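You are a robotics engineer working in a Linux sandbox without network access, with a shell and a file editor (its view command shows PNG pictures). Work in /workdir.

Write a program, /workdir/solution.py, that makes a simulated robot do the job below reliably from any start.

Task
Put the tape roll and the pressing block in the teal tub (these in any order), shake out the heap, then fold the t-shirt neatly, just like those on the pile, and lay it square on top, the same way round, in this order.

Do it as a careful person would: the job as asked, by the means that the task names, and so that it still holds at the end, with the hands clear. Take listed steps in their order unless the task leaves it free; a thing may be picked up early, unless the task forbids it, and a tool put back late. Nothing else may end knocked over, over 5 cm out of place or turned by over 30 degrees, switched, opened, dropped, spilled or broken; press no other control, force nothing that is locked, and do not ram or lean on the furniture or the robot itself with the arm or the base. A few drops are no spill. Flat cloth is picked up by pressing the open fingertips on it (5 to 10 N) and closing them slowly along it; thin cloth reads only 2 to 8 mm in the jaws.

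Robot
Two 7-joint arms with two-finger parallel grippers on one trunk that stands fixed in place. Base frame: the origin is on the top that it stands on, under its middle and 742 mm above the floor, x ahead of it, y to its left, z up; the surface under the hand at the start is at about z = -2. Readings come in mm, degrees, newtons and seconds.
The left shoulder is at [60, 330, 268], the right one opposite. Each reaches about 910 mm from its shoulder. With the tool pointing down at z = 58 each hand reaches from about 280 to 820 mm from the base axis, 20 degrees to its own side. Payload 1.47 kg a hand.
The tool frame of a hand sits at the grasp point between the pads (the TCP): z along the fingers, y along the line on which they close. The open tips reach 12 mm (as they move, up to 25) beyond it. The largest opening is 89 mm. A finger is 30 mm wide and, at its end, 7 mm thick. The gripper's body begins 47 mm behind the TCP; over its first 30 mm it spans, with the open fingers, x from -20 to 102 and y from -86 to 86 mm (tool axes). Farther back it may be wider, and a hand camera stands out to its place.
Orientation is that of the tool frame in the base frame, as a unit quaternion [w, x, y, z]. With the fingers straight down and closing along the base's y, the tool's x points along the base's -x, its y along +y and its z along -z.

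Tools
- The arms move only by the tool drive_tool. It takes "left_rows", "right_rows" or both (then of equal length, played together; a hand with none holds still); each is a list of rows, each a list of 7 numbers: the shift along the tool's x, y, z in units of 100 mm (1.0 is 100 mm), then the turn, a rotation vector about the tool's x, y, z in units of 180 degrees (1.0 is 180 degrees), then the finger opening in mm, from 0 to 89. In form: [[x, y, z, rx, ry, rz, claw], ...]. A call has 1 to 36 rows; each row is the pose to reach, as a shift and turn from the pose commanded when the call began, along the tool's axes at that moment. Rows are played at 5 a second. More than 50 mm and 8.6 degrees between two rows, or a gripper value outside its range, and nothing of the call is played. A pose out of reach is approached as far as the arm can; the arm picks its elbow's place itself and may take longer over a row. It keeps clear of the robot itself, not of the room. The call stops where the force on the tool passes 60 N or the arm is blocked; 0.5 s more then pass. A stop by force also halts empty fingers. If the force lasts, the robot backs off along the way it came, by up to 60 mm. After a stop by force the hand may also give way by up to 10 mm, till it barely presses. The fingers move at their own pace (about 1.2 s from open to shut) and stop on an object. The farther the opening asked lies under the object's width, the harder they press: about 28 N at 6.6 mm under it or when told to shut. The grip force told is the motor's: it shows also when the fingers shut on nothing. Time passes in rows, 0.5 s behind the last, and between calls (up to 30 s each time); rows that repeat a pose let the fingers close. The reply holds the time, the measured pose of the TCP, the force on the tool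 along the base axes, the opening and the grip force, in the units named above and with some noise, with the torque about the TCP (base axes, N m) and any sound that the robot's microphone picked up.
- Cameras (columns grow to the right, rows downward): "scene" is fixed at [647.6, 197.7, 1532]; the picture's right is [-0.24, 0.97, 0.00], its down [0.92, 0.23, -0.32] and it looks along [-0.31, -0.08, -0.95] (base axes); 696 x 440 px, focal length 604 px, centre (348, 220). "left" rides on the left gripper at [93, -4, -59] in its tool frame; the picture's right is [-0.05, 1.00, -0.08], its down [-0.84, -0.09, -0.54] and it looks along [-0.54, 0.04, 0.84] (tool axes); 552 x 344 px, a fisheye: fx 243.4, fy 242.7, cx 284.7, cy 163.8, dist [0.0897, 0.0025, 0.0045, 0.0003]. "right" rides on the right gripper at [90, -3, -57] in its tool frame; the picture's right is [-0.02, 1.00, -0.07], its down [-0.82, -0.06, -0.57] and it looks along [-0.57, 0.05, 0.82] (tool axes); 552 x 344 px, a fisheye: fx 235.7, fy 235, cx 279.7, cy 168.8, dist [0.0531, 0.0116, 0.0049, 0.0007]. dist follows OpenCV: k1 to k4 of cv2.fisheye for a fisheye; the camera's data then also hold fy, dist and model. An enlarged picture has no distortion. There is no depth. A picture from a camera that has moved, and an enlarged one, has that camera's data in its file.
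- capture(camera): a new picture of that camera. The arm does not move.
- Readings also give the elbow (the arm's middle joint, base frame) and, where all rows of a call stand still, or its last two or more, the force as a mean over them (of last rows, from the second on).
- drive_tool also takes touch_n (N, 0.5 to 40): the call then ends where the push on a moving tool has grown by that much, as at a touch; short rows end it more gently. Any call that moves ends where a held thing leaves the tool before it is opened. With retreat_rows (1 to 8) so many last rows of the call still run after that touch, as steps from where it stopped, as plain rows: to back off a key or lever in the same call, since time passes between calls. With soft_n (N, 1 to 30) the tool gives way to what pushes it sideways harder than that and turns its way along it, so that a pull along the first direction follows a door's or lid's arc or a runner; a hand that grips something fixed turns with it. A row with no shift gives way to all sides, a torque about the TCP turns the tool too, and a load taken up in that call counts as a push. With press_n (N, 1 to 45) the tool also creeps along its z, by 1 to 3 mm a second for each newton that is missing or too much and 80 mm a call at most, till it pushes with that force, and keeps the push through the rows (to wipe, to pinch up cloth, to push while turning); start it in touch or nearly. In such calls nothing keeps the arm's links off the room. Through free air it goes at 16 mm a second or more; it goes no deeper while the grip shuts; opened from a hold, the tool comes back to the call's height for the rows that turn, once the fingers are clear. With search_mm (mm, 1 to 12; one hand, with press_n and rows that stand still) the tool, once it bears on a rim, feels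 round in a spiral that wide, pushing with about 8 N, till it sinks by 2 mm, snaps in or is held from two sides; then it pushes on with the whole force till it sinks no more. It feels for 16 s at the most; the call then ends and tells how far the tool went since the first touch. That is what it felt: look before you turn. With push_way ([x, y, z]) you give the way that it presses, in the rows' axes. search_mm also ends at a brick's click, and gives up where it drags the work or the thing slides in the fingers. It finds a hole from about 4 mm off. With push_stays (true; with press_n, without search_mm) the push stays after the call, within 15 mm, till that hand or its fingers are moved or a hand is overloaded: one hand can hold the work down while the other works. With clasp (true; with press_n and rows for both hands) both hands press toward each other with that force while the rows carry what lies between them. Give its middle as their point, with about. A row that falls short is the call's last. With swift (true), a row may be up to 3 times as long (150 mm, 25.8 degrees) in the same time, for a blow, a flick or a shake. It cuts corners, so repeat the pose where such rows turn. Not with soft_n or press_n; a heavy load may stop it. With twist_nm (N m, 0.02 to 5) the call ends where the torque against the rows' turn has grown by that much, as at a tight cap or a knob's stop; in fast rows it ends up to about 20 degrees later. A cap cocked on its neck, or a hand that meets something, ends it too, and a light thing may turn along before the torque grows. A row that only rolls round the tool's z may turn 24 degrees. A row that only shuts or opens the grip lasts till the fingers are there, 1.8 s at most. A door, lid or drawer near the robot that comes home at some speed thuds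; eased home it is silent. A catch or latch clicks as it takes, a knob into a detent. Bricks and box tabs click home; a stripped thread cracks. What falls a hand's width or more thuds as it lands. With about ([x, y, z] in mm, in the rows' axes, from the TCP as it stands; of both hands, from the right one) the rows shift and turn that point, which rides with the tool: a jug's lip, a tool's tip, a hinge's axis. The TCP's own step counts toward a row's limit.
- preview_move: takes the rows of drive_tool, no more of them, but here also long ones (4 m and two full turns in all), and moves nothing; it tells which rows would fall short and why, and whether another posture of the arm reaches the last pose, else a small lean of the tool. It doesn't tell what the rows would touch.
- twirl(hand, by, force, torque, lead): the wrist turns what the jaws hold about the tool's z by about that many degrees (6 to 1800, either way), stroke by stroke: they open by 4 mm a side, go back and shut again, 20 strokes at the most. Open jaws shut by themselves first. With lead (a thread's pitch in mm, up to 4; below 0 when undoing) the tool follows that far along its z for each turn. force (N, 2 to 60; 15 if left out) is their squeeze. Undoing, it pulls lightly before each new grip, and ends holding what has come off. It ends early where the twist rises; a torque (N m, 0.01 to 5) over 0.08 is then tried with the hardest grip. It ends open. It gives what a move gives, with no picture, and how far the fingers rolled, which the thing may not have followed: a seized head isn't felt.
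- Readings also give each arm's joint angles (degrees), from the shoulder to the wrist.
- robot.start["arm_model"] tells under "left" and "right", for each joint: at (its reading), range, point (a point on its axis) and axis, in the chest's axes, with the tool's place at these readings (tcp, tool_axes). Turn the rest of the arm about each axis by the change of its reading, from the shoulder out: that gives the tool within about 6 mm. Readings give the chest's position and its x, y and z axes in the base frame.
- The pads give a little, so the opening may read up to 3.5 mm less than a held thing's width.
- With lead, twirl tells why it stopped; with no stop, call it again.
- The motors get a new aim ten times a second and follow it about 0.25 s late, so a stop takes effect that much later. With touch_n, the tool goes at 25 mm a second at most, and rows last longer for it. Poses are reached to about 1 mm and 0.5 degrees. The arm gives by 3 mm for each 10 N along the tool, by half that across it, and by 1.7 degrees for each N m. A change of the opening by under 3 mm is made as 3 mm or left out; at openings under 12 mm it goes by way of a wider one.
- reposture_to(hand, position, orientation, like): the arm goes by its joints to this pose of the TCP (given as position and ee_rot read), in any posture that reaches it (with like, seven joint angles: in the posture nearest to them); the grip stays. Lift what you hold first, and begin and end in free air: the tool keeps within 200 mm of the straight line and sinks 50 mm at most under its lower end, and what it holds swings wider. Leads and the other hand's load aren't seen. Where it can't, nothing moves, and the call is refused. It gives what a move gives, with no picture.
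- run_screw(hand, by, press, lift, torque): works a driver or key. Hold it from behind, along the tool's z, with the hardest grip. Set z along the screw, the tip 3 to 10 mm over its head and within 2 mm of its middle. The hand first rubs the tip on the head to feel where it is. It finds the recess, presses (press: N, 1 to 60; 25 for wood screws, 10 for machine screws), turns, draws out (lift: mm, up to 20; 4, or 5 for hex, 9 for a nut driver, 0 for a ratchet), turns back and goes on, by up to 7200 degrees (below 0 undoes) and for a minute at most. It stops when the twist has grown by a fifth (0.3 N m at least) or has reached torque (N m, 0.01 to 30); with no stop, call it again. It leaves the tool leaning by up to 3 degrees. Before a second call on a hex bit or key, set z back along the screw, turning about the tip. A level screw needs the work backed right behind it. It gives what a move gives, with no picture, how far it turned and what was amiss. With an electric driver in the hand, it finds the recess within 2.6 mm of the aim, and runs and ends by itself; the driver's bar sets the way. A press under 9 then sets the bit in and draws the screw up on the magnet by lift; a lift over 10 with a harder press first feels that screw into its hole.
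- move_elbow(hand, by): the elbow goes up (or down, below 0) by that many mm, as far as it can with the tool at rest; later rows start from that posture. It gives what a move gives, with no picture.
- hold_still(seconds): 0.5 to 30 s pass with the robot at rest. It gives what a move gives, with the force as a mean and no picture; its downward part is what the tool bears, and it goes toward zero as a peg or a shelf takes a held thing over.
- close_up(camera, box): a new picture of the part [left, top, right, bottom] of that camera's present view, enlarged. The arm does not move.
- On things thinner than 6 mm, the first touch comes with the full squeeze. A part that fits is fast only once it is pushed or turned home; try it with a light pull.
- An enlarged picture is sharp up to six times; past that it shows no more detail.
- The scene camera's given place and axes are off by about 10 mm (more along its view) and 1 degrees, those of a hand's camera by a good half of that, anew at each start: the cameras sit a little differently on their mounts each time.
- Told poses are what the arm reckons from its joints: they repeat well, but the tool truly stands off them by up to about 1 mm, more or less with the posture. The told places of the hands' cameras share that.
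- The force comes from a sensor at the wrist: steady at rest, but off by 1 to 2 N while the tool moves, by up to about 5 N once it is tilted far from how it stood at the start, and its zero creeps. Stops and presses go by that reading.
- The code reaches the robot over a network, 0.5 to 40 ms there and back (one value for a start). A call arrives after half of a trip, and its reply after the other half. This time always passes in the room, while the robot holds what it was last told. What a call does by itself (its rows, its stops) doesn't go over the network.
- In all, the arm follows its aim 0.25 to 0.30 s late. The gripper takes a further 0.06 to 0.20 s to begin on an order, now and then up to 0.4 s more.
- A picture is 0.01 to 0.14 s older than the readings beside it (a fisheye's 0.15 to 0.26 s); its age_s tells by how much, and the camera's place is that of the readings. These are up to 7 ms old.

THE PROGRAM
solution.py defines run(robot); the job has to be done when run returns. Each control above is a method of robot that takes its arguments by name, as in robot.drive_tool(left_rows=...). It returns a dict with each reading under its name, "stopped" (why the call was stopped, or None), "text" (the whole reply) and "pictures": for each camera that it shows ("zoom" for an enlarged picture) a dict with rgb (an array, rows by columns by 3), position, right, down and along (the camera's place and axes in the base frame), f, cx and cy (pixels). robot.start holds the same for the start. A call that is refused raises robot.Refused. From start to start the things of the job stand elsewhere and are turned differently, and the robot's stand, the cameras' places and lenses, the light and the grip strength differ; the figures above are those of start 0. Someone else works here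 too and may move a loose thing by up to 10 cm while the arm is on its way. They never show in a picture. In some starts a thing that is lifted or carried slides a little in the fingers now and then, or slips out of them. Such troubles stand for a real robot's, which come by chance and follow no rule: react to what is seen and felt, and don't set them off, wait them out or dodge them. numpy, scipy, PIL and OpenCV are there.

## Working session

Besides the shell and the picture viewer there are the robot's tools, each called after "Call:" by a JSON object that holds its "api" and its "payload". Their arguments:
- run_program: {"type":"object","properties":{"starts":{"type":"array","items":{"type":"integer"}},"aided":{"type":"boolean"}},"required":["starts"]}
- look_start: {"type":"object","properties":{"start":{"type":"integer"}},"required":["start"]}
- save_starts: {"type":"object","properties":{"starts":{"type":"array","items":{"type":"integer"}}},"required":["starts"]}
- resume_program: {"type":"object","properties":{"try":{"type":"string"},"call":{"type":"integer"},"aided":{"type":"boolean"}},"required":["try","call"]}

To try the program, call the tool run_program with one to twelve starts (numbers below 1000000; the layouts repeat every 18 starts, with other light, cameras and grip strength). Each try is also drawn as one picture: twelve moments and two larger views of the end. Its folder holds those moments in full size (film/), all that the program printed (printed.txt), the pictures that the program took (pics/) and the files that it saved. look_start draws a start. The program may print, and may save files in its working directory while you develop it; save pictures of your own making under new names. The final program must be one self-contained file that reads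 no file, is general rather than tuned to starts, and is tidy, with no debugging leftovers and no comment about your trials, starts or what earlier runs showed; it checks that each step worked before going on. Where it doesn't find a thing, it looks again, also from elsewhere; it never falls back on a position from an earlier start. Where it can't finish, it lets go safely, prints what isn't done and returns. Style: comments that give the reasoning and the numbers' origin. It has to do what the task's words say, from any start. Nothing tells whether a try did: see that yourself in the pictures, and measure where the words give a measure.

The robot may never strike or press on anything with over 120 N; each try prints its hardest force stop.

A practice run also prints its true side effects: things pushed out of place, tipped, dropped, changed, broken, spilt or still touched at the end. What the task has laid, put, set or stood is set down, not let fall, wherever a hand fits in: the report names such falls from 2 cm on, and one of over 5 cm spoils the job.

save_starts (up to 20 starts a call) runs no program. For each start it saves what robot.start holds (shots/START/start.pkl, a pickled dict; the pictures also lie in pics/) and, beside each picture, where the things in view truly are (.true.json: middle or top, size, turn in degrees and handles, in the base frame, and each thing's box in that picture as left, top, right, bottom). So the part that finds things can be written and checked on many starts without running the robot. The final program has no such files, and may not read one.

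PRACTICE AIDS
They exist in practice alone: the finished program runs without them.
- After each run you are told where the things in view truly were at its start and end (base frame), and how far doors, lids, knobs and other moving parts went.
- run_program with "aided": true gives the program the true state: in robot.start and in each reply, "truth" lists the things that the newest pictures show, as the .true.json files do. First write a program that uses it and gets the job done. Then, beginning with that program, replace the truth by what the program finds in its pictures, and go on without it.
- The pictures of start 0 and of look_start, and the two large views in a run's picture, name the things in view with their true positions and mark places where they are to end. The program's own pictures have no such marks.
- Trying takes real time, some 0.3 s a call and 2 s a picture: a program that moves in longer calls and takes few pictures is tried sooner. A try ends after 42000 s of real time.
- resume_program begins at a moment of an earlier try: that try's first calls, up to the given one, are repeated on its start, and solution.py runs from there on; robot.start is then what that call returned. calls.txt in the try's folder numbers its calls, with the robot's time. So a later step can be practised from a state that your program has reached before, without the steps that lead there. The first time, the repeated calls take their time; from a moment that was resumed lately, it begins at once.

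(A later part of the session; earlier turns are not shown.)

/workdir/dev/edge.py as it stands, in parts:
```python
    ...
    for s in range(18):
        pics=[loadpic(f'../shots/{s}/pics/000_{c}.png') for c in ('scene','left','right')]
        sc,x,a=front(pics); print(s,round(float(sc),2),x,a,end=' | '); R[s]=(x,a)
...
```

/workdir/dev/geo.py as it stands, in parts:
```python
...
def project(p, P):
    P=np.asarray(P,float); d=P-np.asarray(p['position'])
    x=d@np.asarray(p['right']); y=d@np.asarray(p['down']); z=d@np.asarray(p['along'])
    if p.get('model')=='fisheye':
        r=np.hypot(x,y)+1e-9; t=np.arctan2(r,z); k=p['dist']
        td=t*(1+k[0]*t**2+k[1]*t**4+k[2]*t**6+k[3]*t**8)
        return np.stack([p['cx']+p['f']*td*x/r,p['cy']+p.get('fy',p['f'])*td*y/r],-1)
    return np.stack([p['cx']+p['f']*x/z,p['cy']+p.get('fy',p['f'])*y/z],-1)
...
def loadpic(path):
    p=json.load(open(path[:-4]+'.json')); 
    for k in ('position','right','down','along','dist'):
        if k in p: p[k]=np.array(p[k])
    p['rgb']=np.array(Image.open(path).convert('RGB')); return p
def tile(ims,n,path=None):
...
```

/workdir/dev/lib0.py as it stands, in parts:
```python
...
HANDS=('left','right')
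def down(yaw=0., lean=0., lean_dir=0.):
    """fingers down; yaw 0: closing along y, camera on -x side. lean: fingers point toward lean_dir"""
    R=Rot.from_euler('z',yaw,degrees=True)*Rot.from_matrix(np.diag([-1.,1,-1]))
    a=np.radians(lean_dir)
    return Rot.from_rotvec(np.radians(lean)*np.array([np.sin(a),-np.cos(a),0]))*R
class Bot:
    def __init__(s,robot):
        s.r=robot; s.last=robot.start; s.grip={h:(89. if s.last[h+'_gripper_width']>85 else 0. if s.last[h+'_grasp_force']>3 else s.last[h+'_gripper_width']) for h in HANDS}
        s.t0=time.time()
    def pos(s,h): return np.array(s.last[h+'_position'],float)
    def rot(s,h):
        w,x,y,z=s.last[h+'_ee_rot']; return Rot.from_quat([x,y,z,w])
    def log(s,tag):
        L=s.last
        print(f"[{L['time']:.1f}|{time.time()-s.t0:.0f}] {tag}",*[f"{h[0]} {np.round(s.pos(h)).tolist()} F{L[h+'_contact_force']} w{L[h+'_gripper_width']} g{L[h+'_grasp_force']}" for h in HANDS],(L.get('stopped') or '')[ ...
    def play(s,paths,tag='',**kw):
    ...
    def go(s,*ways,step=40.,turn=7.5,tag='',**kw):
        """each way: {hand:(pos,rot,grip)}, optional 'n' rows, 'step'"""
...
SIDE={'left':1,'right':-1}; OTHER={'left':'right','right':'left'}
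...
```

View /tmp/a.png

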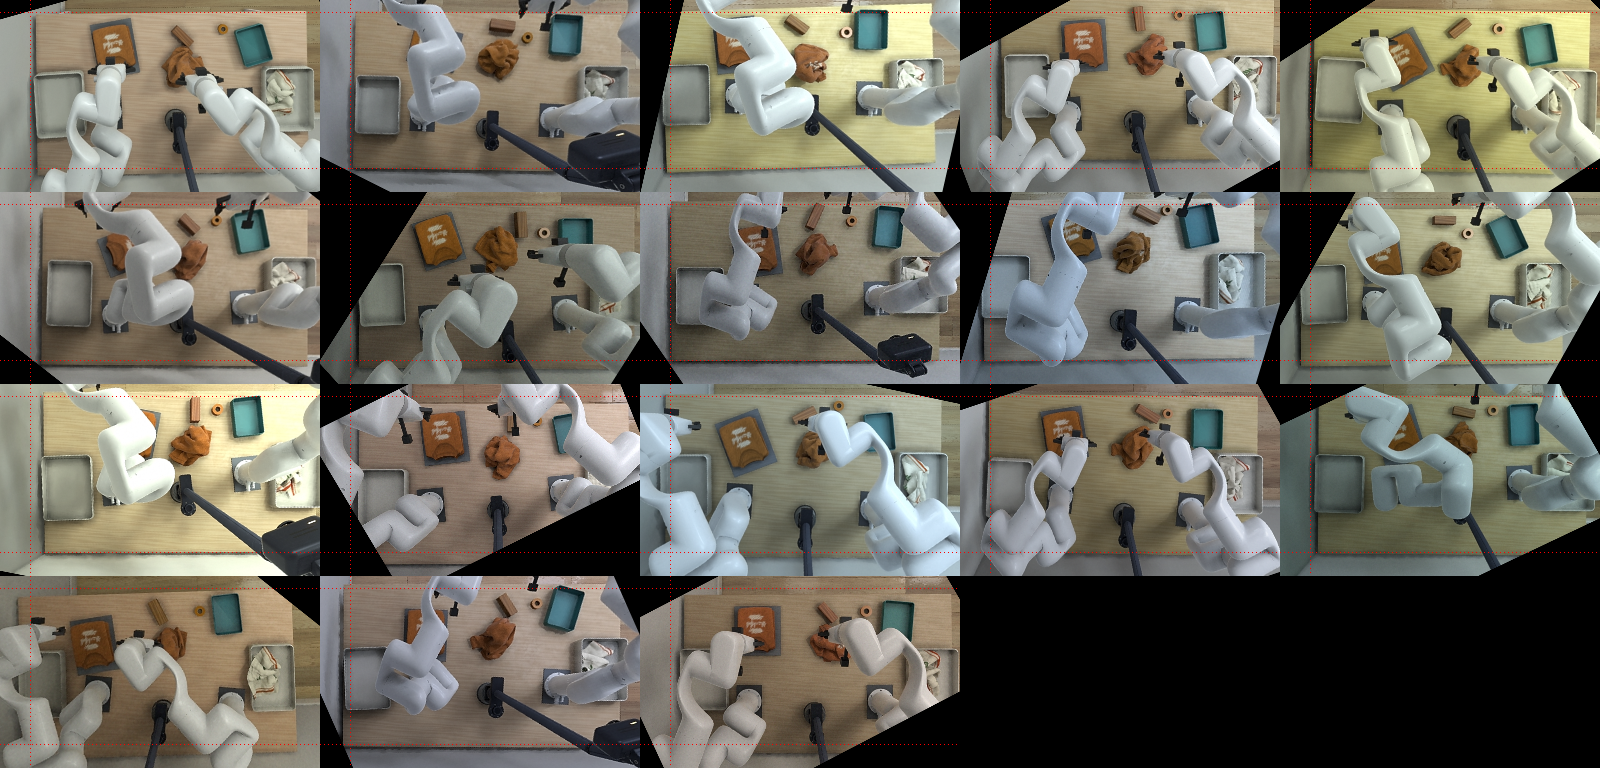

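```bash
cd /workdir/dev; cat > e4.py <<'E'
def run(robot):
    b=Bot(robot); D=[]; b.log=lambda tag: D.append((tag,{k:v for k,v in b.last.items() if k not in('pictures','truth')})); b.log('start')
    play=b.play
    def small(paths,tag='',**kw):
        n=max(len(p) for p in paths.values())
        for i in range(0,n,3):
            play({h:p[i:i+3] for h,p in paths.items()},tag,**kw)
            if min(b.last[h+'_elbow'][0] for h in HANDS)<-165 or b.last['left_elbow'][1]>560:
                if tag!='home': break
    home={h:([430,SIDE[h]*250,330],down(0)) for h in HANDS}
    def both(x,y,z,yaw,lean=0,ld=0,tag=''): b.go({h:([x,SIDE[h]*y,z],down(SIDE[h]*yaw,lean,SIDE[h]*ld)) for h in HANDS},step=48,turn=8.3,tag=tag or str((x,y,z,yaw,lean,ld)))
    for pl in (small,play):
        b.play=pl
        both(430,250,330,0,tag='home')
        both(430,255,300,10); both(252,257,137,10); both(430,250,330,0,tag='home'); both(430,324,300,10); both(253,324,137,10); both(430,250,330,0,tag='home')
        both(430,200,400,90); both(250,200,400,90,40,180); both(150,200,400,90,60,180); both(480,200,40,90); both(250,200,90,90,30,180);both(150,170,90,90,30,180)
        both(430,200,200,90); both(430,200,200,180); both(300,200,350,180); both(300,200,90,180); both(130,150,90,180); both(430,200,200,180)
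        both(430,200,200,270); both(300,100,170,270,15,-90);both(430,200,200,270); both(430,200,200,130); both(430,250,330,0,tag='home')
    for i in range(3):
        b.last=robot.move_elbow(hand='right',by=-30); b.log('elbow')
    both(430,250,200,0); both(430,250,330,0); both(430,250,200,0); both(430,250,330,0)
    pickle.dump(D,open('log.pkl','wb'))
E
cat lib0.py e4.py > ../solution.py
```

```text
(no output)
```

Call:
{"api": "run_program", "payload": {"starts": [2], "aided": true}}

```text
start 2: the program crashed; ended at 21 s after 16 calls; force stops 0; side effects: none; picture: runs/006_start2/film.png
truly, at the start (base frame, mm): tape roll middle [380.0, -198.0, 6.0], turned -97.0 degrees; teal tub top [392.0, -315.0, 0.0], turned 90.0 degrees; pressing block middle [413.0, 49.0, 14.0], turned 56.0 degrees; orange t-shirt middle [220.0, -13.0, 25.0], its own corners (two of the hem, then the upper outer ends) [[254.0, -2.0, -3.0], [238.0, 9.0, -3.0], [157.0, -71.0, -4.0], [291.0, -8.0, -4.0]], the middle of its top edge [204.0, -79.0, 0.0], 21% lying open; folded orange t-shirt middle [314.0, 351.0, 33.0]; folded orange t-shirt middle [310.0, 344.0, 13.0]; shirt board middle [310.0, 344.0, -1.0], turned 97.0 degrees
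truly, at the end (base frame, mm): tape roll middle [380.0, -198.0, 6.0], turned -97.0 degrees; teal tub top [392.0, -315.0, 0.0], turned 90.0 degrees; pressing block middle [413.0, 49.0, 14.0], turned 56.0 degrees; orange t-shirt middle [220.0, -13.0, 25.0], its own corners (two of the hem, then the upper outer ends) [[254.0, -2.0, -3.0], [238.0, 9.0, -3.0], [157.0, -71.0, -4.0], [291.0, -8.0, -4.0]], the middle of its top edge [204.0, -79.0, 0.0], 21% lying open; folded orange t-shirt middle [314.0, 351.0, 33.0]; teal tub middle [392.0, -315.0, 16.0], turned 90.0 degrees; folded orange t-shirt middle [310.0, 344.0, 13.0]; shirt board middle [310.0, 344.0, -1.0], turned 97.0 degrees
Traceback (most recent call last):
  File "solution.py", line 80, in run
    both(430,200,400,90); both(250,200,400,90,40,180); both(150,200,400,90,60,180); both(480,200,40,90); both(250,200,90,90,30,180);both(150,170,90,90,30,180)
    ~~~~^^^^^^^^^^^^^^^^
  File "solution.py", line 75, in both
    def both(x,y,z,yaw,lean=0,ld=0,tag=''): b.go({h:([x,SIDE[h]*y,z],down(SIDE[h]*yaw,lean,SIDE[h]*ld)) for h in HANDS},step=48,turn=8.3,tag=tag or str((x,y,z,yaw,lean,ld)))
                                            ~~~~^^^^^^^^^^^^^^^^^^^^^^^^^^^^^^^^^^^^^^^^^^^^^^^^^^^^^^^^^^^^^^^^^^^^^^^^^^^^^^^^^^^^^^^^^^^^^^^^^^^^^^^^^^^^^^^^^^^^^^^^^^^^^
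  File "solution.py", line 44, in go
    return s.play(paths,tag,**kw)
           ~~~~~~^^^^^^^^^^^^^^^^
  File "solution.py", line 71, in small
    play({h:p[i:i+3] for h,p in paths.items()},tag,**kw)
    ~~~~^^^^^^^^^^^^^^^^^^^^^^^^^^^^^^^^^^^^^^^^^^^^^^^^
  File "solution.py", line 27, in play
    s.last=s.r.drive_tool(**a,**kw); s.log(tag)
           ~~~~~~~~~~~~~~^^^^^^^^^^
Refused: row 1 steps farther than a row can; nothing moved
```

```bash
cd /workdir; ls runs/006*; python3 -c "
import pickle,glob,numpy as np
D=pickle.load(open(glob.glob('runs/006*/log.pkl')[0],'rb'))
f=lambda v:str(np.round(v).astype(int).tolist()).replace(' ','')
for i,(t,L) in enumerate(D):
    if i+1==len(D) or D[i+1][0]!=t or t=='elbow': print(t.replace(' ',''),f(L['left_position']),f(L['left_joint angles']),f(L['left_elbow']),f(L['right_elbow']),(L['stopped'] or '')[:60])
"
```

```text
calls.txt
film
film.png
pics
printed.txt
solution.pyTraceback (most recent call last):
  File "<string>", line 3, in <module>
    D=pickle.load(open(glob.glob('runs/006*/log.pkl')[0],'rb'))
                       ~~~~~~~~~~~~~~~~~~~~~~~~~~~~~~^^^
IndexError: list index out of range
```

```bash
cd /workdir/dev; python3 - <<'E'
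s=open('lib0.py').read()
s=s.replace("        s.t0=time.time()\n","        s.t0=time.time(); s.cmd={h:(s.mpos(h),s.mrot(h)) for h in HANDS}\n    def pos(s,h): return s.cmd[h][0].copy()\n    def rot(s,h): return s.cmd[h][1]\n")
s=s.replace("def pos(s,h): return np.array","def mpos(s,h): return np.array").replace("    def rot(s,h):\n","    def mrot(s,h):\n")
s=s.replace("s.last=s.r.drive_tool(**a,**kw); s.log(tag)","""s.last=s.r.drive_tool(**a,**kw)
            for h,p in paths.items():
                q,r,g=p[min(i+35,len(p)-1)]
                s.cmd[h]=(q if np.linalg.norm(q-s.mpos(h))<2.5 else s.mpos(h), r if np.degrees((r.inv()*s.mrot(h)).magnitude())<1 else s.mrot(h))
            s.log(tag)""").replace("np.round(s.pos(h))","np.round(s.mpos(h))")
open('lib0.py','w').write(s)
E
cat lib0.py e4.py > ../solution.py; sed -i 's/step=48,turn=8.3/step=46,turn=7.4/' ../solution.py; sed -i 's/^            play({h:p\[i:i+3\] for h,p in paths.items()},tag,\*\*kw)/            try: play({h:p[i:i+3] for h,p in paths.items()},tag,**kw)\n            except robot.Refused: print("refused",tag); break/' ../solution.py
```

```text
(no output)
```

Call:
{"api": "run_program", "payload": {"starts": [2], "aided": true}}

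```text
start 2: the program ran to its end; ended at 88 s after 88 calls; force stops 0; side effects: none; picture: runs/007_start2/film.png
truly, at the start (base frame, mm): tape roll middle [380.0, -198.0, 6.0], turned -97.0 degrees; teal tub top [392.0, -315.0, 0.0], turned 90.0 degrees; pressing block middle [413.0, 49.0, 14.0], turned 56.0 degrees; orange t-shirt middle [220.0, -13.0, 25.0], its own corners (two of the hem, then the upper outer ends) [[254.0, -2.0, -3.0], [238.0, 9.0, -3.0], [157.0, -71.0, -4.0], [291.0, -8.0, -4.0]], the middle of its top edge [204.0, -79.0, 0.0], 21% lying open; folded orange t-shirt middle [314.0, 351.0, 33.0]; folded orange t-shirt middle [310.0, 344.0, 13.0]; shirt board middle [310.0, 344.0, -1.0], turned 97.0 degrees
truly, at the end (base frame, mm): tape roll middle [380.0, -198.0, 6.0], turned -97.0 degrees; teal tub top [392.0, -315.0, 0.0], turned 90.0 degrees; pressing block middle [413.0, 49.0, 14.0], turned 56.0 degrees; orange t-shirt middle [220.0, -13.0, 25.0], its own corners (two of the hem, then the upper outer ends) [[254.0, -2.0, -3.0], [238.0, 9.0, -3.0], [157.0, -71.0, -4.0], [291.0, -8.0, -4.0]], the middle of its top edge [204.0, -79.0, 0.0], 21% lying open; teal tub middle [392.0, -315.0, 16.0], turned 90.0 degrees; folded orange t-shirt middle [314.0, 351.0, 33.0]; folded orange t-shirt middle [310.0, 344.0, 13.0]; shirt board middle [310.0, 344.0, -1.0], turned 97.0 degrees
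refused (430, 200, 400, 90, 0, 0)
refused (250, 200, 400, 90, 40, 180)
refused (480, 200, 40, 90, 0, 0)
refused (250, 200, 90, 90, 30, 180)
refused (150, 170, 90, 90, 30, 180)
refused (430, 200, 200, 90, 0, 0)
refused (430, 200, 200, 180, 0, 0)
refused (300, 200, 350, 180, 0, 0)
refused (300, 200, 90, 180, 0, 0)
refused (130, 150, 90, 180, 0, 0)
refused (430, 200, 200, 180, 0, 0)
refused (430, 200, 200, 270, 0, 0)
refused (300, 100, 170, 270, 15, -90)
refused (430, 200, 200, 270, 0, 0)
refused (430, 200, 200, 130, 0, 0)
```

```bash
cd /workdir; ls runs/007*; python3 -c "
import pickle,glob,numpy as np
D=pickle.load(open(glob.glob('runs/007*/**/log.pkl',recursive=True)[0],'rb'))
f=lambda v:str(np.round(v).astype(int).tolist()).replace(' ','')
for i,(t,L) in enumerate(D):
    if i+1==len(D) or D[i+1][0]!=t or t=='elbow': print(t.replace(' ',''),f(L['left_position']),f(L['left_joint angles']),f(L['left_elbow']),f(L['right_elbow'][:2]),(L['stopped'] or '')[:60])
"
```

```text
calls.txt
film
film.png
log.pkl
pics
printed.txt
solution.py
start [437,468,273] [-61,-18,36,124,11,71,150] [62,270,560] [146,-263] 
home [430,250,330] [-51,-33,48,119,24,86,170] [9,203,532] [15,-352] 
(430,255,300,10,0,0) [430,255,300] [-60,-40,54,123,32,85,172] [15,165,511] [14,-350] 
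(252,257,137,10,0,0) [252,257,137] [-32,-79,51,169,50,86,167] [-159,148,356] [-134,-405] 
home [430,250,330] [-64,-42,53,118,32,91,161] [21,158,508] [17,-357] 
(430,324,300,10,0,0) [430,324,300] [-70,-41,52,124,31,85,161] [40,157,510] [5,-361] 
(253,324,137,10,0,0) [252,324,137] [-40,-76,44,172,42,81,155] [-125,124,378] [-161,-384] 
home [430,250,330] [-62,-41,52,118,31,90,163] [19,164,511] [18,-357] 
(430,200,400,90,0,0) [430,223,368] [-126,-94,24,101,75,155,175] [250,102,296] [24,-340] 
(250,200,400,90,40,180) [427,222,369] [-126,-94,24,101,74,155,175] [249,102,298] [27,-339] 
(150,200,400,90,60,180) [150,199,399] [-97,-99,49,118,-20,149,152] [136,42,258] [-3,-340] 
(480,200,40,90,0,0) [247,200,294] [-113,-112,42,112,10,160,158] [205,81,196] [38,-330] 
(250,200,90,90,30,180) [247,200,275] [-113,-115,42,114,12,161,158] [203,85,179] [34,-330] 
(150,170,90,90,30,180) [247,200,276] [-113,-115,42,114,12,161,158] [203,85,179] [16,-334] 
(430,200,200,90,0,0) [247,200,276] [-113,-115,42,114,12,161,158] [203,85,179] [19,-333] 
(430,200,200,180,0,0) [247,200,276] [-113,-115,42,114,12,161,158] [203,85,179] [18,-332] 
(300,200,350,180,0,0) [247,200,276] [-113,-115,42,114,12,161,158] [203,85,179] [5,-334] 
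(300,200,90,180,0,0) [247,200,276] [-113,-115,42,114,12,161,158] [203,85,179] [-1,-330] 
(130,150,90,180,0,0) [247,200,276] [-113,-115,42,114,12,161,158] [203,85,179] [-20,-332] 
(430,200,200,180,0,0) [247,200,276] [-113,-115,42,114,12,161,158] [203,85,179] [-15,-329] 
(430,200,200,270,0,0) [247,200,276] [-113,-115,42,114,12,161,158] [203,85,179] [-15,-327] 
(300,100,170,270,15,-90) [247,200,276] [-113,-115,42,114,12,161,158] [203,85,179] [-14,-326] 
(430,200,200,270,0,0) [247,200,276] [-113,-115,42,114,12,161,158] [203,85,179] [-14,-324] 
(430,200,200,130,0,0) [247,200,276] [-113,-115,42,114,12,161,158] [203,85,179] [-6,-323] 
home [430,248,331] [-117,-95,34,110,70,143,125] [220,80,285] [15,-353] 
(430,255,300,10,0,0) [431,254,301] [-118,-101,35,115,73,144,134] [223,81,256] [14,-351] 
(252,257,137,10,0,0) [253,258,137] [-34,-83,53,168,52,89,165] [-153,134,336] [-137,-402] 
home [431,249,331] [-66,-44,54,117,34,92,160] [26,146,500] [17,-354] 
(430,324,300,10,0,0) [430,323,301] [-71,-43,53,124,33,86,160] [43,149,504] [2,-359] 
(253,324,137,10,0,0) [254,324,137] [-43,-77,45,172,44,82,153] [-119,115,371] [-163,-380] 
home [431,250,331] [-65,-43,54,117,33,91,161] [23,153,505] [17,-354] 
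(430,200,400,90,0,0) [430,221,368] [-126,-94,24,101,76,155,175] [251,103,295] [23,-338] 
(250,200,400,90,40,180) [429,221,369] [-126,-94,24,101,75,156,175] [251,103,297] [25,-337] 
(150,200,400,90,60,180) [151,198,399] [-96,-98,49,118,-19,149,154] [132,41,262] [-4,-337] 
(480,200,40,90,0,0) [250,199,291] [-114,-112,41,112,10,160,158] [207,82,193] [38,-328] 
(250,200,90,90,30,180) [249,199,277] [-115,-116,40,113,11,161,156] [208,88,178] [34,-328] 
(150,170,90,90,30,180) [249,199,276] [-114,-116,40,113,11,161,156] [208,88,178] [15,-332] 
(430,200,200,90,0,0) [249,199,277] [-114,-116,40,113,11,161,156] [208,88,178] [19,-331] 
(430,200,200,180,0,0) [249,199,277] [-114,-116,40,113,11,161,156] [208,88,178] [19,-330] 
(300,200,350,180,0,0) [249,199,277] [-114,-116,40,113,11,161,156] [208,88,178] [5,-332] 
(300,200,90,180,0,0) [249,199,277] [-114,-116,40,113,11,161,156] [208,88,178] [-1,-327] 
(130,150,90,180,0,0) [249,199,277] [-114,-116,40,113,11,161,156] [208,88,178] [9,-401] 
(430,200,200,180,0,0) [249,199,277] [-114,-116,40,113,11,161,156] [208,88,178] [10,-398] 
(430,200,200,270,0,0) [249,199,277] [-114,-116,40,113,11,161,156] [208,88,178] [9,-395] 
(300,100,170,270,15,-90) [249,199,277] [-114,-116,40,113,11,161,156] [208,88,178] [10,-392] 
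(430,200,200,270,0,0) [249,199,277] [-114,-116,40,113,11,161,156] [208,88,178] [7,-391] 
(430,200,200,130,0,0) [249,199,277] [-114,-116,40,113,11,161,156] [208,88,178] [14,-385] 
home [430,250,330] [-118,-96,34,110,70,144,125] [225,83,283] [39,-420] 
elbow [430,250,330] [-118,-96,33,110,70,144,125] [225,83,283] [81,-487] 
elbow [430,250,330] [-118,-96,33,110,70,144,125] [225,83,283] [117,-523] 
elbow [430,250,330] [-118,-96,33,110,70,144,125] [225,83,283] [147,-541] 
(430,250,200,0,0,0) [429,251,200] [-100,-105,53,129,78,128,132] [151,50,222] [148,-568] 
(430,250,330,0,0,0) [430,250,329] [-105,-86,43,112,63,130,132] [170,60,328] [148,-541] 
(430,250,200,0,0,0) [430,250,200] [-95,-99,56,130,74,121,134] [130,41,251] [147,-568] 
(430,250,330,0,0,0) [430,251,329] [-103,-84,45,112,62,128,133] [159,58,338] [148,-542] 
```

```bash
cd /workdir/dev; cat > kin.py <<'E'
import numpy as np
from scipy.spatial.transform import Rotation as Rot
class Arm:
    def __init__(s,m,chest=(0,0,268)):
        s.at=np.radians(m['at']); s.lim=np.radians(m['range']); s.pt=np.array(m['point'])+chest; s.ax=np.array(m['axis']); s.ax/=np.linalg.norm(s.ax,axis=1)[:,None]
        s.tcp=np.array(m['tcp'])+chest; s.R=Rot.from_matrix(np.array(m['tool_axes']).T).as_matrix()
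    def fk(s,q):
        Rs=Rot.from_rotvec(s.ax*(q-s.at)[:,None]).as_matrix(); R=np.eye(3); t=np.zeros(3); P=[];A=[]
        for i in range(7):
            p=R@s.pt[i]+t; P.append(p); A.append(R@s.ax[i]); R=R@Rs[i]; t=p-R@s.pt[i]
        return R@s.tcp+t,R@s.R,np.array(P),np.array(A)
    def ik(s,q,p,R,W=np.ones(7),n=4,null=None):
        q=q.copy()
        for k in range(n):
            t,M,P,A=s.fk(q); J=np.vstack([np.cross(A,t-P).T/1000,A.T]); e=np.r_[(p-t)/1000,Rot.from_matrix(R@M.T).as_rotvec()]
            Ji=(J*W).T@np.linalg.inv((J*W)@J.T+1e-5*np.eye(6)); dq=Ji@e
            if null is not None and k==0: dq+=(np.eye(7)-Ji@J)@null(q)
            q=np.clip(q+dq,s.lim[:,0],s.lim[:,1])
        return q
E
python3 - <<'E'
import pickle,glob,numpy as np
from kin import *
D=pickle.load(open(glob.glob('../runs/007*/log.pkl')[0],'rb'))
a=Arm(D[0][1]['arm_model']['right'])
f=lambda v:str(np.round(v).astype(int).tolist()).replace(' ','')
def pose(L): w,x,y,z=L['right_ee_rot']; return np.array(L['right_position']),Rot.from_quat([x,y,z,w])
for i in range(len(D)-32,len(D)):
    if D[i][0]=='elbow': continue
    L0,L1=D[i-1][1],D[i][1]; q=np.radians(L0['right_joint angles']); (p0,r0),(p1,r1)=pose(L0),pose(L1); v=(r0.inv()*r1).as_rotvec()
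    for k in np.linspace(0,1,21)[1:]: q=a.ik(q,p0+(p1-p0)*k,(r0*Rot.from_rotvec(v*k)).as_matrix(),n=2)
    print(f(p1),f(L1['right_joint angles']),f(np.degrees(q)-L1['right_joint angles']),f(a.fk(q)[2][3]-L1['right_elbow']),round(L1['time']-L0['time'],1))
for s in range(18):
    d=pickle.load(open(f'../shots/{s}/start.pkl','rb')); print(s,f(d['left_joint angles']),f(d['left_elbow'][:2]),f(d['right_joint angles'][::2]),end=' | ')
E
```

```text
[429,-250,331] [20,-20,-7,120,-2,80,-166] [0,0,0,0,0,0,0] [0,0,1] 0.7
[430,-250,331] [20,-20,-7,120,-2,80,-166] [0,0,0,0,0,0,0] [0,0,1] 0.8
[429,-255,301] [18,-20,-6,125,-2,75,-157] [0,0,0,0,0,0,0] [0,0,0] 0.9
[251,-257,136] [20,-55,1,174,1,61,-150] [1,0,-1,0,-1,0,1] [2,-3,-1] 2.7
[430,-250,330] [21,-20,-8,120,-2,80,-165] [-1,0,1,0,0,0,0] [0,2,0] 1.8
[429,-324,301] [16,-22,-13,126,-5,75,-164] [0,0,0,0,0,0,0] [0,1,0] 1.1
[253,-324,138] [10,-60,-10,175,-10,65,-161] [0,0,0,0,0,0,0] [0,-1,-1] 1.9
[430,-250,330] [21,-20,-7,120,-3,80,-165] [0,0,0,0,0,0,0] [0,0,-1] 1.7
[430,-219,374] [15,-18,2,111,0,86,-108] [0,0,0,0,0,0,0] [0,0,0] 2.2
[406,-217,377] [15,-17,3,109,1,93,-104] [0,0,0,0,0,0,0] [0,0,0] 0.7
[150,-199,401] [12,-23,6,121,25,138,-64] [0,0,0,0,0,0,0] [0,0,-1] 2.6
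[270,-200,269] [11,-14,7,126,13,105,-73] [0,0,0,0,0,0,0] [0,0,0] 1.4
[266,-199,234] [12,-15,7,132,13,98,-74] [0,0,0,0,0,0,0] [0,0,-1] 0.7
[244,-194,204] [13,-19,9,140,14,92,-73] [0,0,0,0,0,0,0] [0,0,0] 0.8
[275,-194,203] [12,-18,9,138,13,87,-73] [0,0,0,0,0,0,0] [-1,0,0] 0.7
[285,-194,204] [11,-18,9,138,13,86,-68] [0,0,0,0,0,0,0] [-1,0,0] 0.8
[287,-195,214] [10,-21,9,139,14,86,-63] [0,0,0,0,0,0,0] [0,0,0] 0.7
[287,-195,205] [7,-22,12,141,15,83,-59] [2,0,-2,0,-1,0,1] [1,-4,1] 0.8
[276,-192,197] [43,-26,-20,145,6,78,-42] [-36,1,32,-1,11,3,-12] [-29,72,2] 1.4
[288,-192,198] [42,-26,-19,145,6,76,-38] [0,0,0,0,0,0,0] [0,0,-1] 0.8
[292,-193,197] [40,-26,-19,145,6,76,-33] [0,0,0,0,0,0,0] [0,0,0] 0.7
[294,-189,196] [39,-25,-18,145,8,75,-28] [0,0,0,0,0,0,0] [0,0,0] 0.8
[299,-189,196] [38,-25,-17,145,8,74,-24] [0,0,0,0,0,0,0] [0,0,0] 0.8
[315,-191,196] [38,-23,-17,143,7,72,-24] [0,0,0,0,0,0,0] [0,-1,0] 0.7
[430,-249,330] [58,-25,-36,119,-15,82,-154] [0,0,0,0,0,0,0] [0,-1,0] 4.4
[429,-249,200] [99,-62,-67,133,-54,86,-123] [0,0,0,0,0,0,0] [-1,0,2] 1.2
[429,-249,331] [102,-56,-54,116,-43,101,-127] [0,0,0,0,0,0,0] [0,-1,0] 1.9
[430,-250,200] [99,-62,-67,133,-54,86,-123] [0,0,0,0,0,0,0] [1,0,-2] 1.9
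[430,-250,330] [102,-56,-54,116,-43,101,-127] [0,0,0,0,0,0,0] [-1,1,1] 2.0
0 [35,-33,-18,123,-9,89,-160] [-26,410] [44,4,1,-133] | 1 [-54,-28,32,127,15,77,152] [24,234] [36,3,0,-142] | 2 [-61,-18,36,124,11,71,150] [62,270] [33,9,-2,-137] | 3 [62,-48,-36,131,-26,91,-144] [0,512] [53,-15,-5,-140] | 4 [-34,-12,23,116,5,75,167] [62,307] [37,4,0,-139] | 5 [-69,-28,52,126,23,74,152] [60,213] [45,-7,-2,-141] | 6 [64,-41,-25,124,-16,94,-137] [11,482] [41,-3,-1,-141] | 7 [35,-36,-18,125,-10,89,-160] [-38,417] [26,12,-1,-143] | 8 [60,-29,-43,116,-20,86,-158] [36,442] [6,32,-11,-141] | 9 [-50,-30,26,128,13,79,150] [10,235] [25,16,-6,-139] | 10 [-63,-31,44,129,22,76,151] [39,206] [13,25,-6,-142] | 11 [49,-32,-26,122,-14,88,-153] [1,433] [52,-13,-4,-140] | 12 [-66,-21,37,120,13,78,146] [62,256] [27,11,-1,-141] | 13 [63,-40,-44,131,-26,81,-149] [21,488] [27,9,-1,-144] | 14 [-94,-67,40,121,41,114,124] [109,78] [20,20,-5,-140] | 15 [-48,-26,24,128,11,77,152] [17,251] [46,5,-1,-129] | 16 [45,-42,-26,130,-17,90,-155] [-38,460] [33,10,-2,-138] | 17 [35,-38,-19,130,-12,87,-160] [-47,425] [34,5,1,-141] | 
```

```bash
cd /workdir/dev; cat > sw.py <<'E'
import pickle,numpy as np,sys
from kin import *
from lib0 import down
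d=pickle.load(open('../shots/0/start.pkl','rb'))
a=Arm(d['arm_model']['left'])
f=lambda v:str(np.round(v).astype(int).tolist()).replace(' ','')
def path(q,p0,y0,p1,y1):
    for k in np.linspace(0,1,16)[1:]: q=a.ik(q,np.add(p0,np.subtract(p1,p0)*k),down(y0+(y1-y0)*k).as_matrix(),n=2)
    return q
for q0 in ([58,-25,-36,119,-15,82,-154],[75,-33,-45,119,-23,86,-145]):
    q=a.ik(np.radians(q0),np.array([430,250,330.]),down(0).as_matrix(),n=9); print('home',f(np.degrees(q)),f(a.fk(q)[2][3]))
    for z in (30,150,350,520):
        print('z',z)
        for x in (480,380,280,200,130):
            o=[]
            for y in (280,200,130,0,-130):
                qq=path(q,(430,250,330),0,(x,y,z),45); t,M,P,A=a.fk(qq)
                o.append('%11s'%(f(P[3][:2]) if np.linalg.norm(t-(x,y,z))<3 else 'X'))
            print(x,*o)
E
python3 sw.py
```

```text
home [58,-25,-36,119,-15,82,-154] [39,420,551]
z 30
480   [168,255]   [164,236]   [164,215]   [169,167]   [179,116]
380   [105,332]   [114,301]   [122,268]   [132,204]   [140,139]
280    [15,397]    [57,367]    [83,324]   [105,242]   [113,165]
200           X           X    [48,363]    [87,264]    [98,180]
130           X           X    [27,401]    [72,277]    [87,188]
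z 150
480    [99,340]   [111,314]   [122,283]   [143,216]   [166,146]
380    [12,415]    [43,390]    [69,356]   [105,274]   [127,186]
280   [-93,463]   [-36,451]    [11,416]    [72,323]   [102,223]
200  [-170,491]   [-93,504]   [-30,464]    [47,353]    [86,244]
130           X  [-109,553]   [-50,506]    [28,373]    [75,255]
z 350
480    [65,374]    [82,350]    [99,319]   [134,243]   [193,151]
380   [-13,433]    [14,414]    [41,386]    [87,309]   [126,205]
280   [-85,467]   [-49,456]   [-13,433]    [49,358]    [94,252]
200  [-132,482]   [-92,481]   [-51,462]    [22,386]    [76,277]
130  [-162,488]  [-121,496]   [-79,481]     [1,404]    [64,290]
z 520
480   [123,314]   [137,289]   [162,257]           X           X
380    [38,389]    [58,366]    [79,334]   [131,241]           X
280   [-26,428]    [-1,410]    [27,384]    [80,302]           X
200   [-70,444]   [-41,431]   [-10,409]    [53,333]   [104,188]
130  [-103,450]   [-73,442]   [-39,423]    [33,349]    [85,211]
home [74,-33,-47,119,-23,85,-146] [63,463,534]
z 30
480   [161,215]   [150,197]   [145,178]   [142,134]    [152,91]
380   [107,350]   [110,292]   [110,250]   [107,181]   [107,117]
280    [20,435]    [70,390]    [92,335]    [90,232]    [81,150]
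200           X           X    [67,377]    [81,262]    [69,172]
130           X           X    [51,409]    [71,276]    [60,184]
z 150
480   [102,361]   [110,313]   [115,267]   [122,188]   [142,121]
380    [23,457]    [58,422]    [82,376]    [99,269]   [101,167]
280   [-73,507]   [-10,487]    [38,442]    [82,329]    [85,214]
200  [-144,529]   [-58,535]     [6,487]    [67,361]    [76,241]
130           X   [-69,577]    [-7,523]    [54,378]    [68,254]
z 350
480    [74,405]    [90,369]   [102,325]   [122,224]   [186,139]
380     [6,470]    [35,444]    [60,409]    [92,313]   [110,191]
280   [-58,506]   [-18,489]    [17,459]    [67,368]    [87,248]
200  [-100,522]   [-55,514]   [-14,487]    [48,397]    [76,277]
130  [-128,528]   [-81,528]   [-36,505]    [32,413]    [67,291]
z 520
480   [123,305]   [135,275]   [160,242]           X           X
380    [51,413]    [69,383]    [86,343]   [124,232]           X
280    [-5,456]    [21,433]    [46,400]    [84,305]           X
200   [-45,474]   [-14,455]    [16,427]    [64,337]    [96,185]
130   [-75,481]   [-42,467]    [-8,441]    [49,354]    [76,210]
```

```bash
cd /workdir/dev; cat > col.py <<'E'
from geo import *
ims=[]
for s in range(18):
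    T={t['name']:t for c in ('left','right','scene') for t in json.load(open(f'../shots/{s}/pics/000_{c}.true.json'))['things']}
    for c in ('left','right'):
        p=loadpic(f'../shots/{s}/pics/000_{c}.png'); L=np.log(cv2.GaussianBlur(p['rgb'].astype(np.float32),(0,0),.8)+3)
        im=np.full((170,170,3),255,np.uint8)
        def put(P,col):
            uv=np.round(project(p,P)).astype(int).reshape(-1,2); uv=uv[(uv[:,0]>25)&(uv[:,0]<527)&(uv[:,1]>=0)&(uv[:,1]<344)]
            v=L[uv[:,1],uv[:,0]]; v=v[v[:,0]>np.log(20)]; a=v[:,0]-v[:,1]; b=v[:,1]-v[:,2]
            im[np.clip(150-b*130,0,169).astype(int),np.clip(30+a*130,0,169).astype(int)]=col
        g=np.stack(np.meshgrid(np.arange(-45,45,2.),np.arange(-45,45,2.),[0.]),-1)
        im[150]=200; im[:,30]=200; im[85]=230; im[:,95]=230
        h=np.array(T['orange t-shirt']['centre']); put(g+h+[0,0,25],(255,100,0))
        put(g*[1.3,.15,0]+[h[0]+60,(h[1]+T['shirt board']['centre'][1])/2-5,0],(0,0,255))
        put(g*[.4,1,0]+np.array(T['tape roll']['centre'])+[-65,0,-5],(0,0,255))
        put(g*.3+T['pressing block']['centre']+[0,0,18],(0,0,0))
        r=np.linspace(0,6.28,60); put(np.array(T['tape roll']['centre'])+np.stack([19*np.cos(r),19*np.sin(r),r*0+10],-1),(255,0,255))
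        cv2.putText(im,f'{s}{c[0]}',(2,12),0,.4,(0,0,0)); ims.append(im)
tile(ims,8,'/tmp/a.png')
E
python3 col.py
```

```text
(no output)
```

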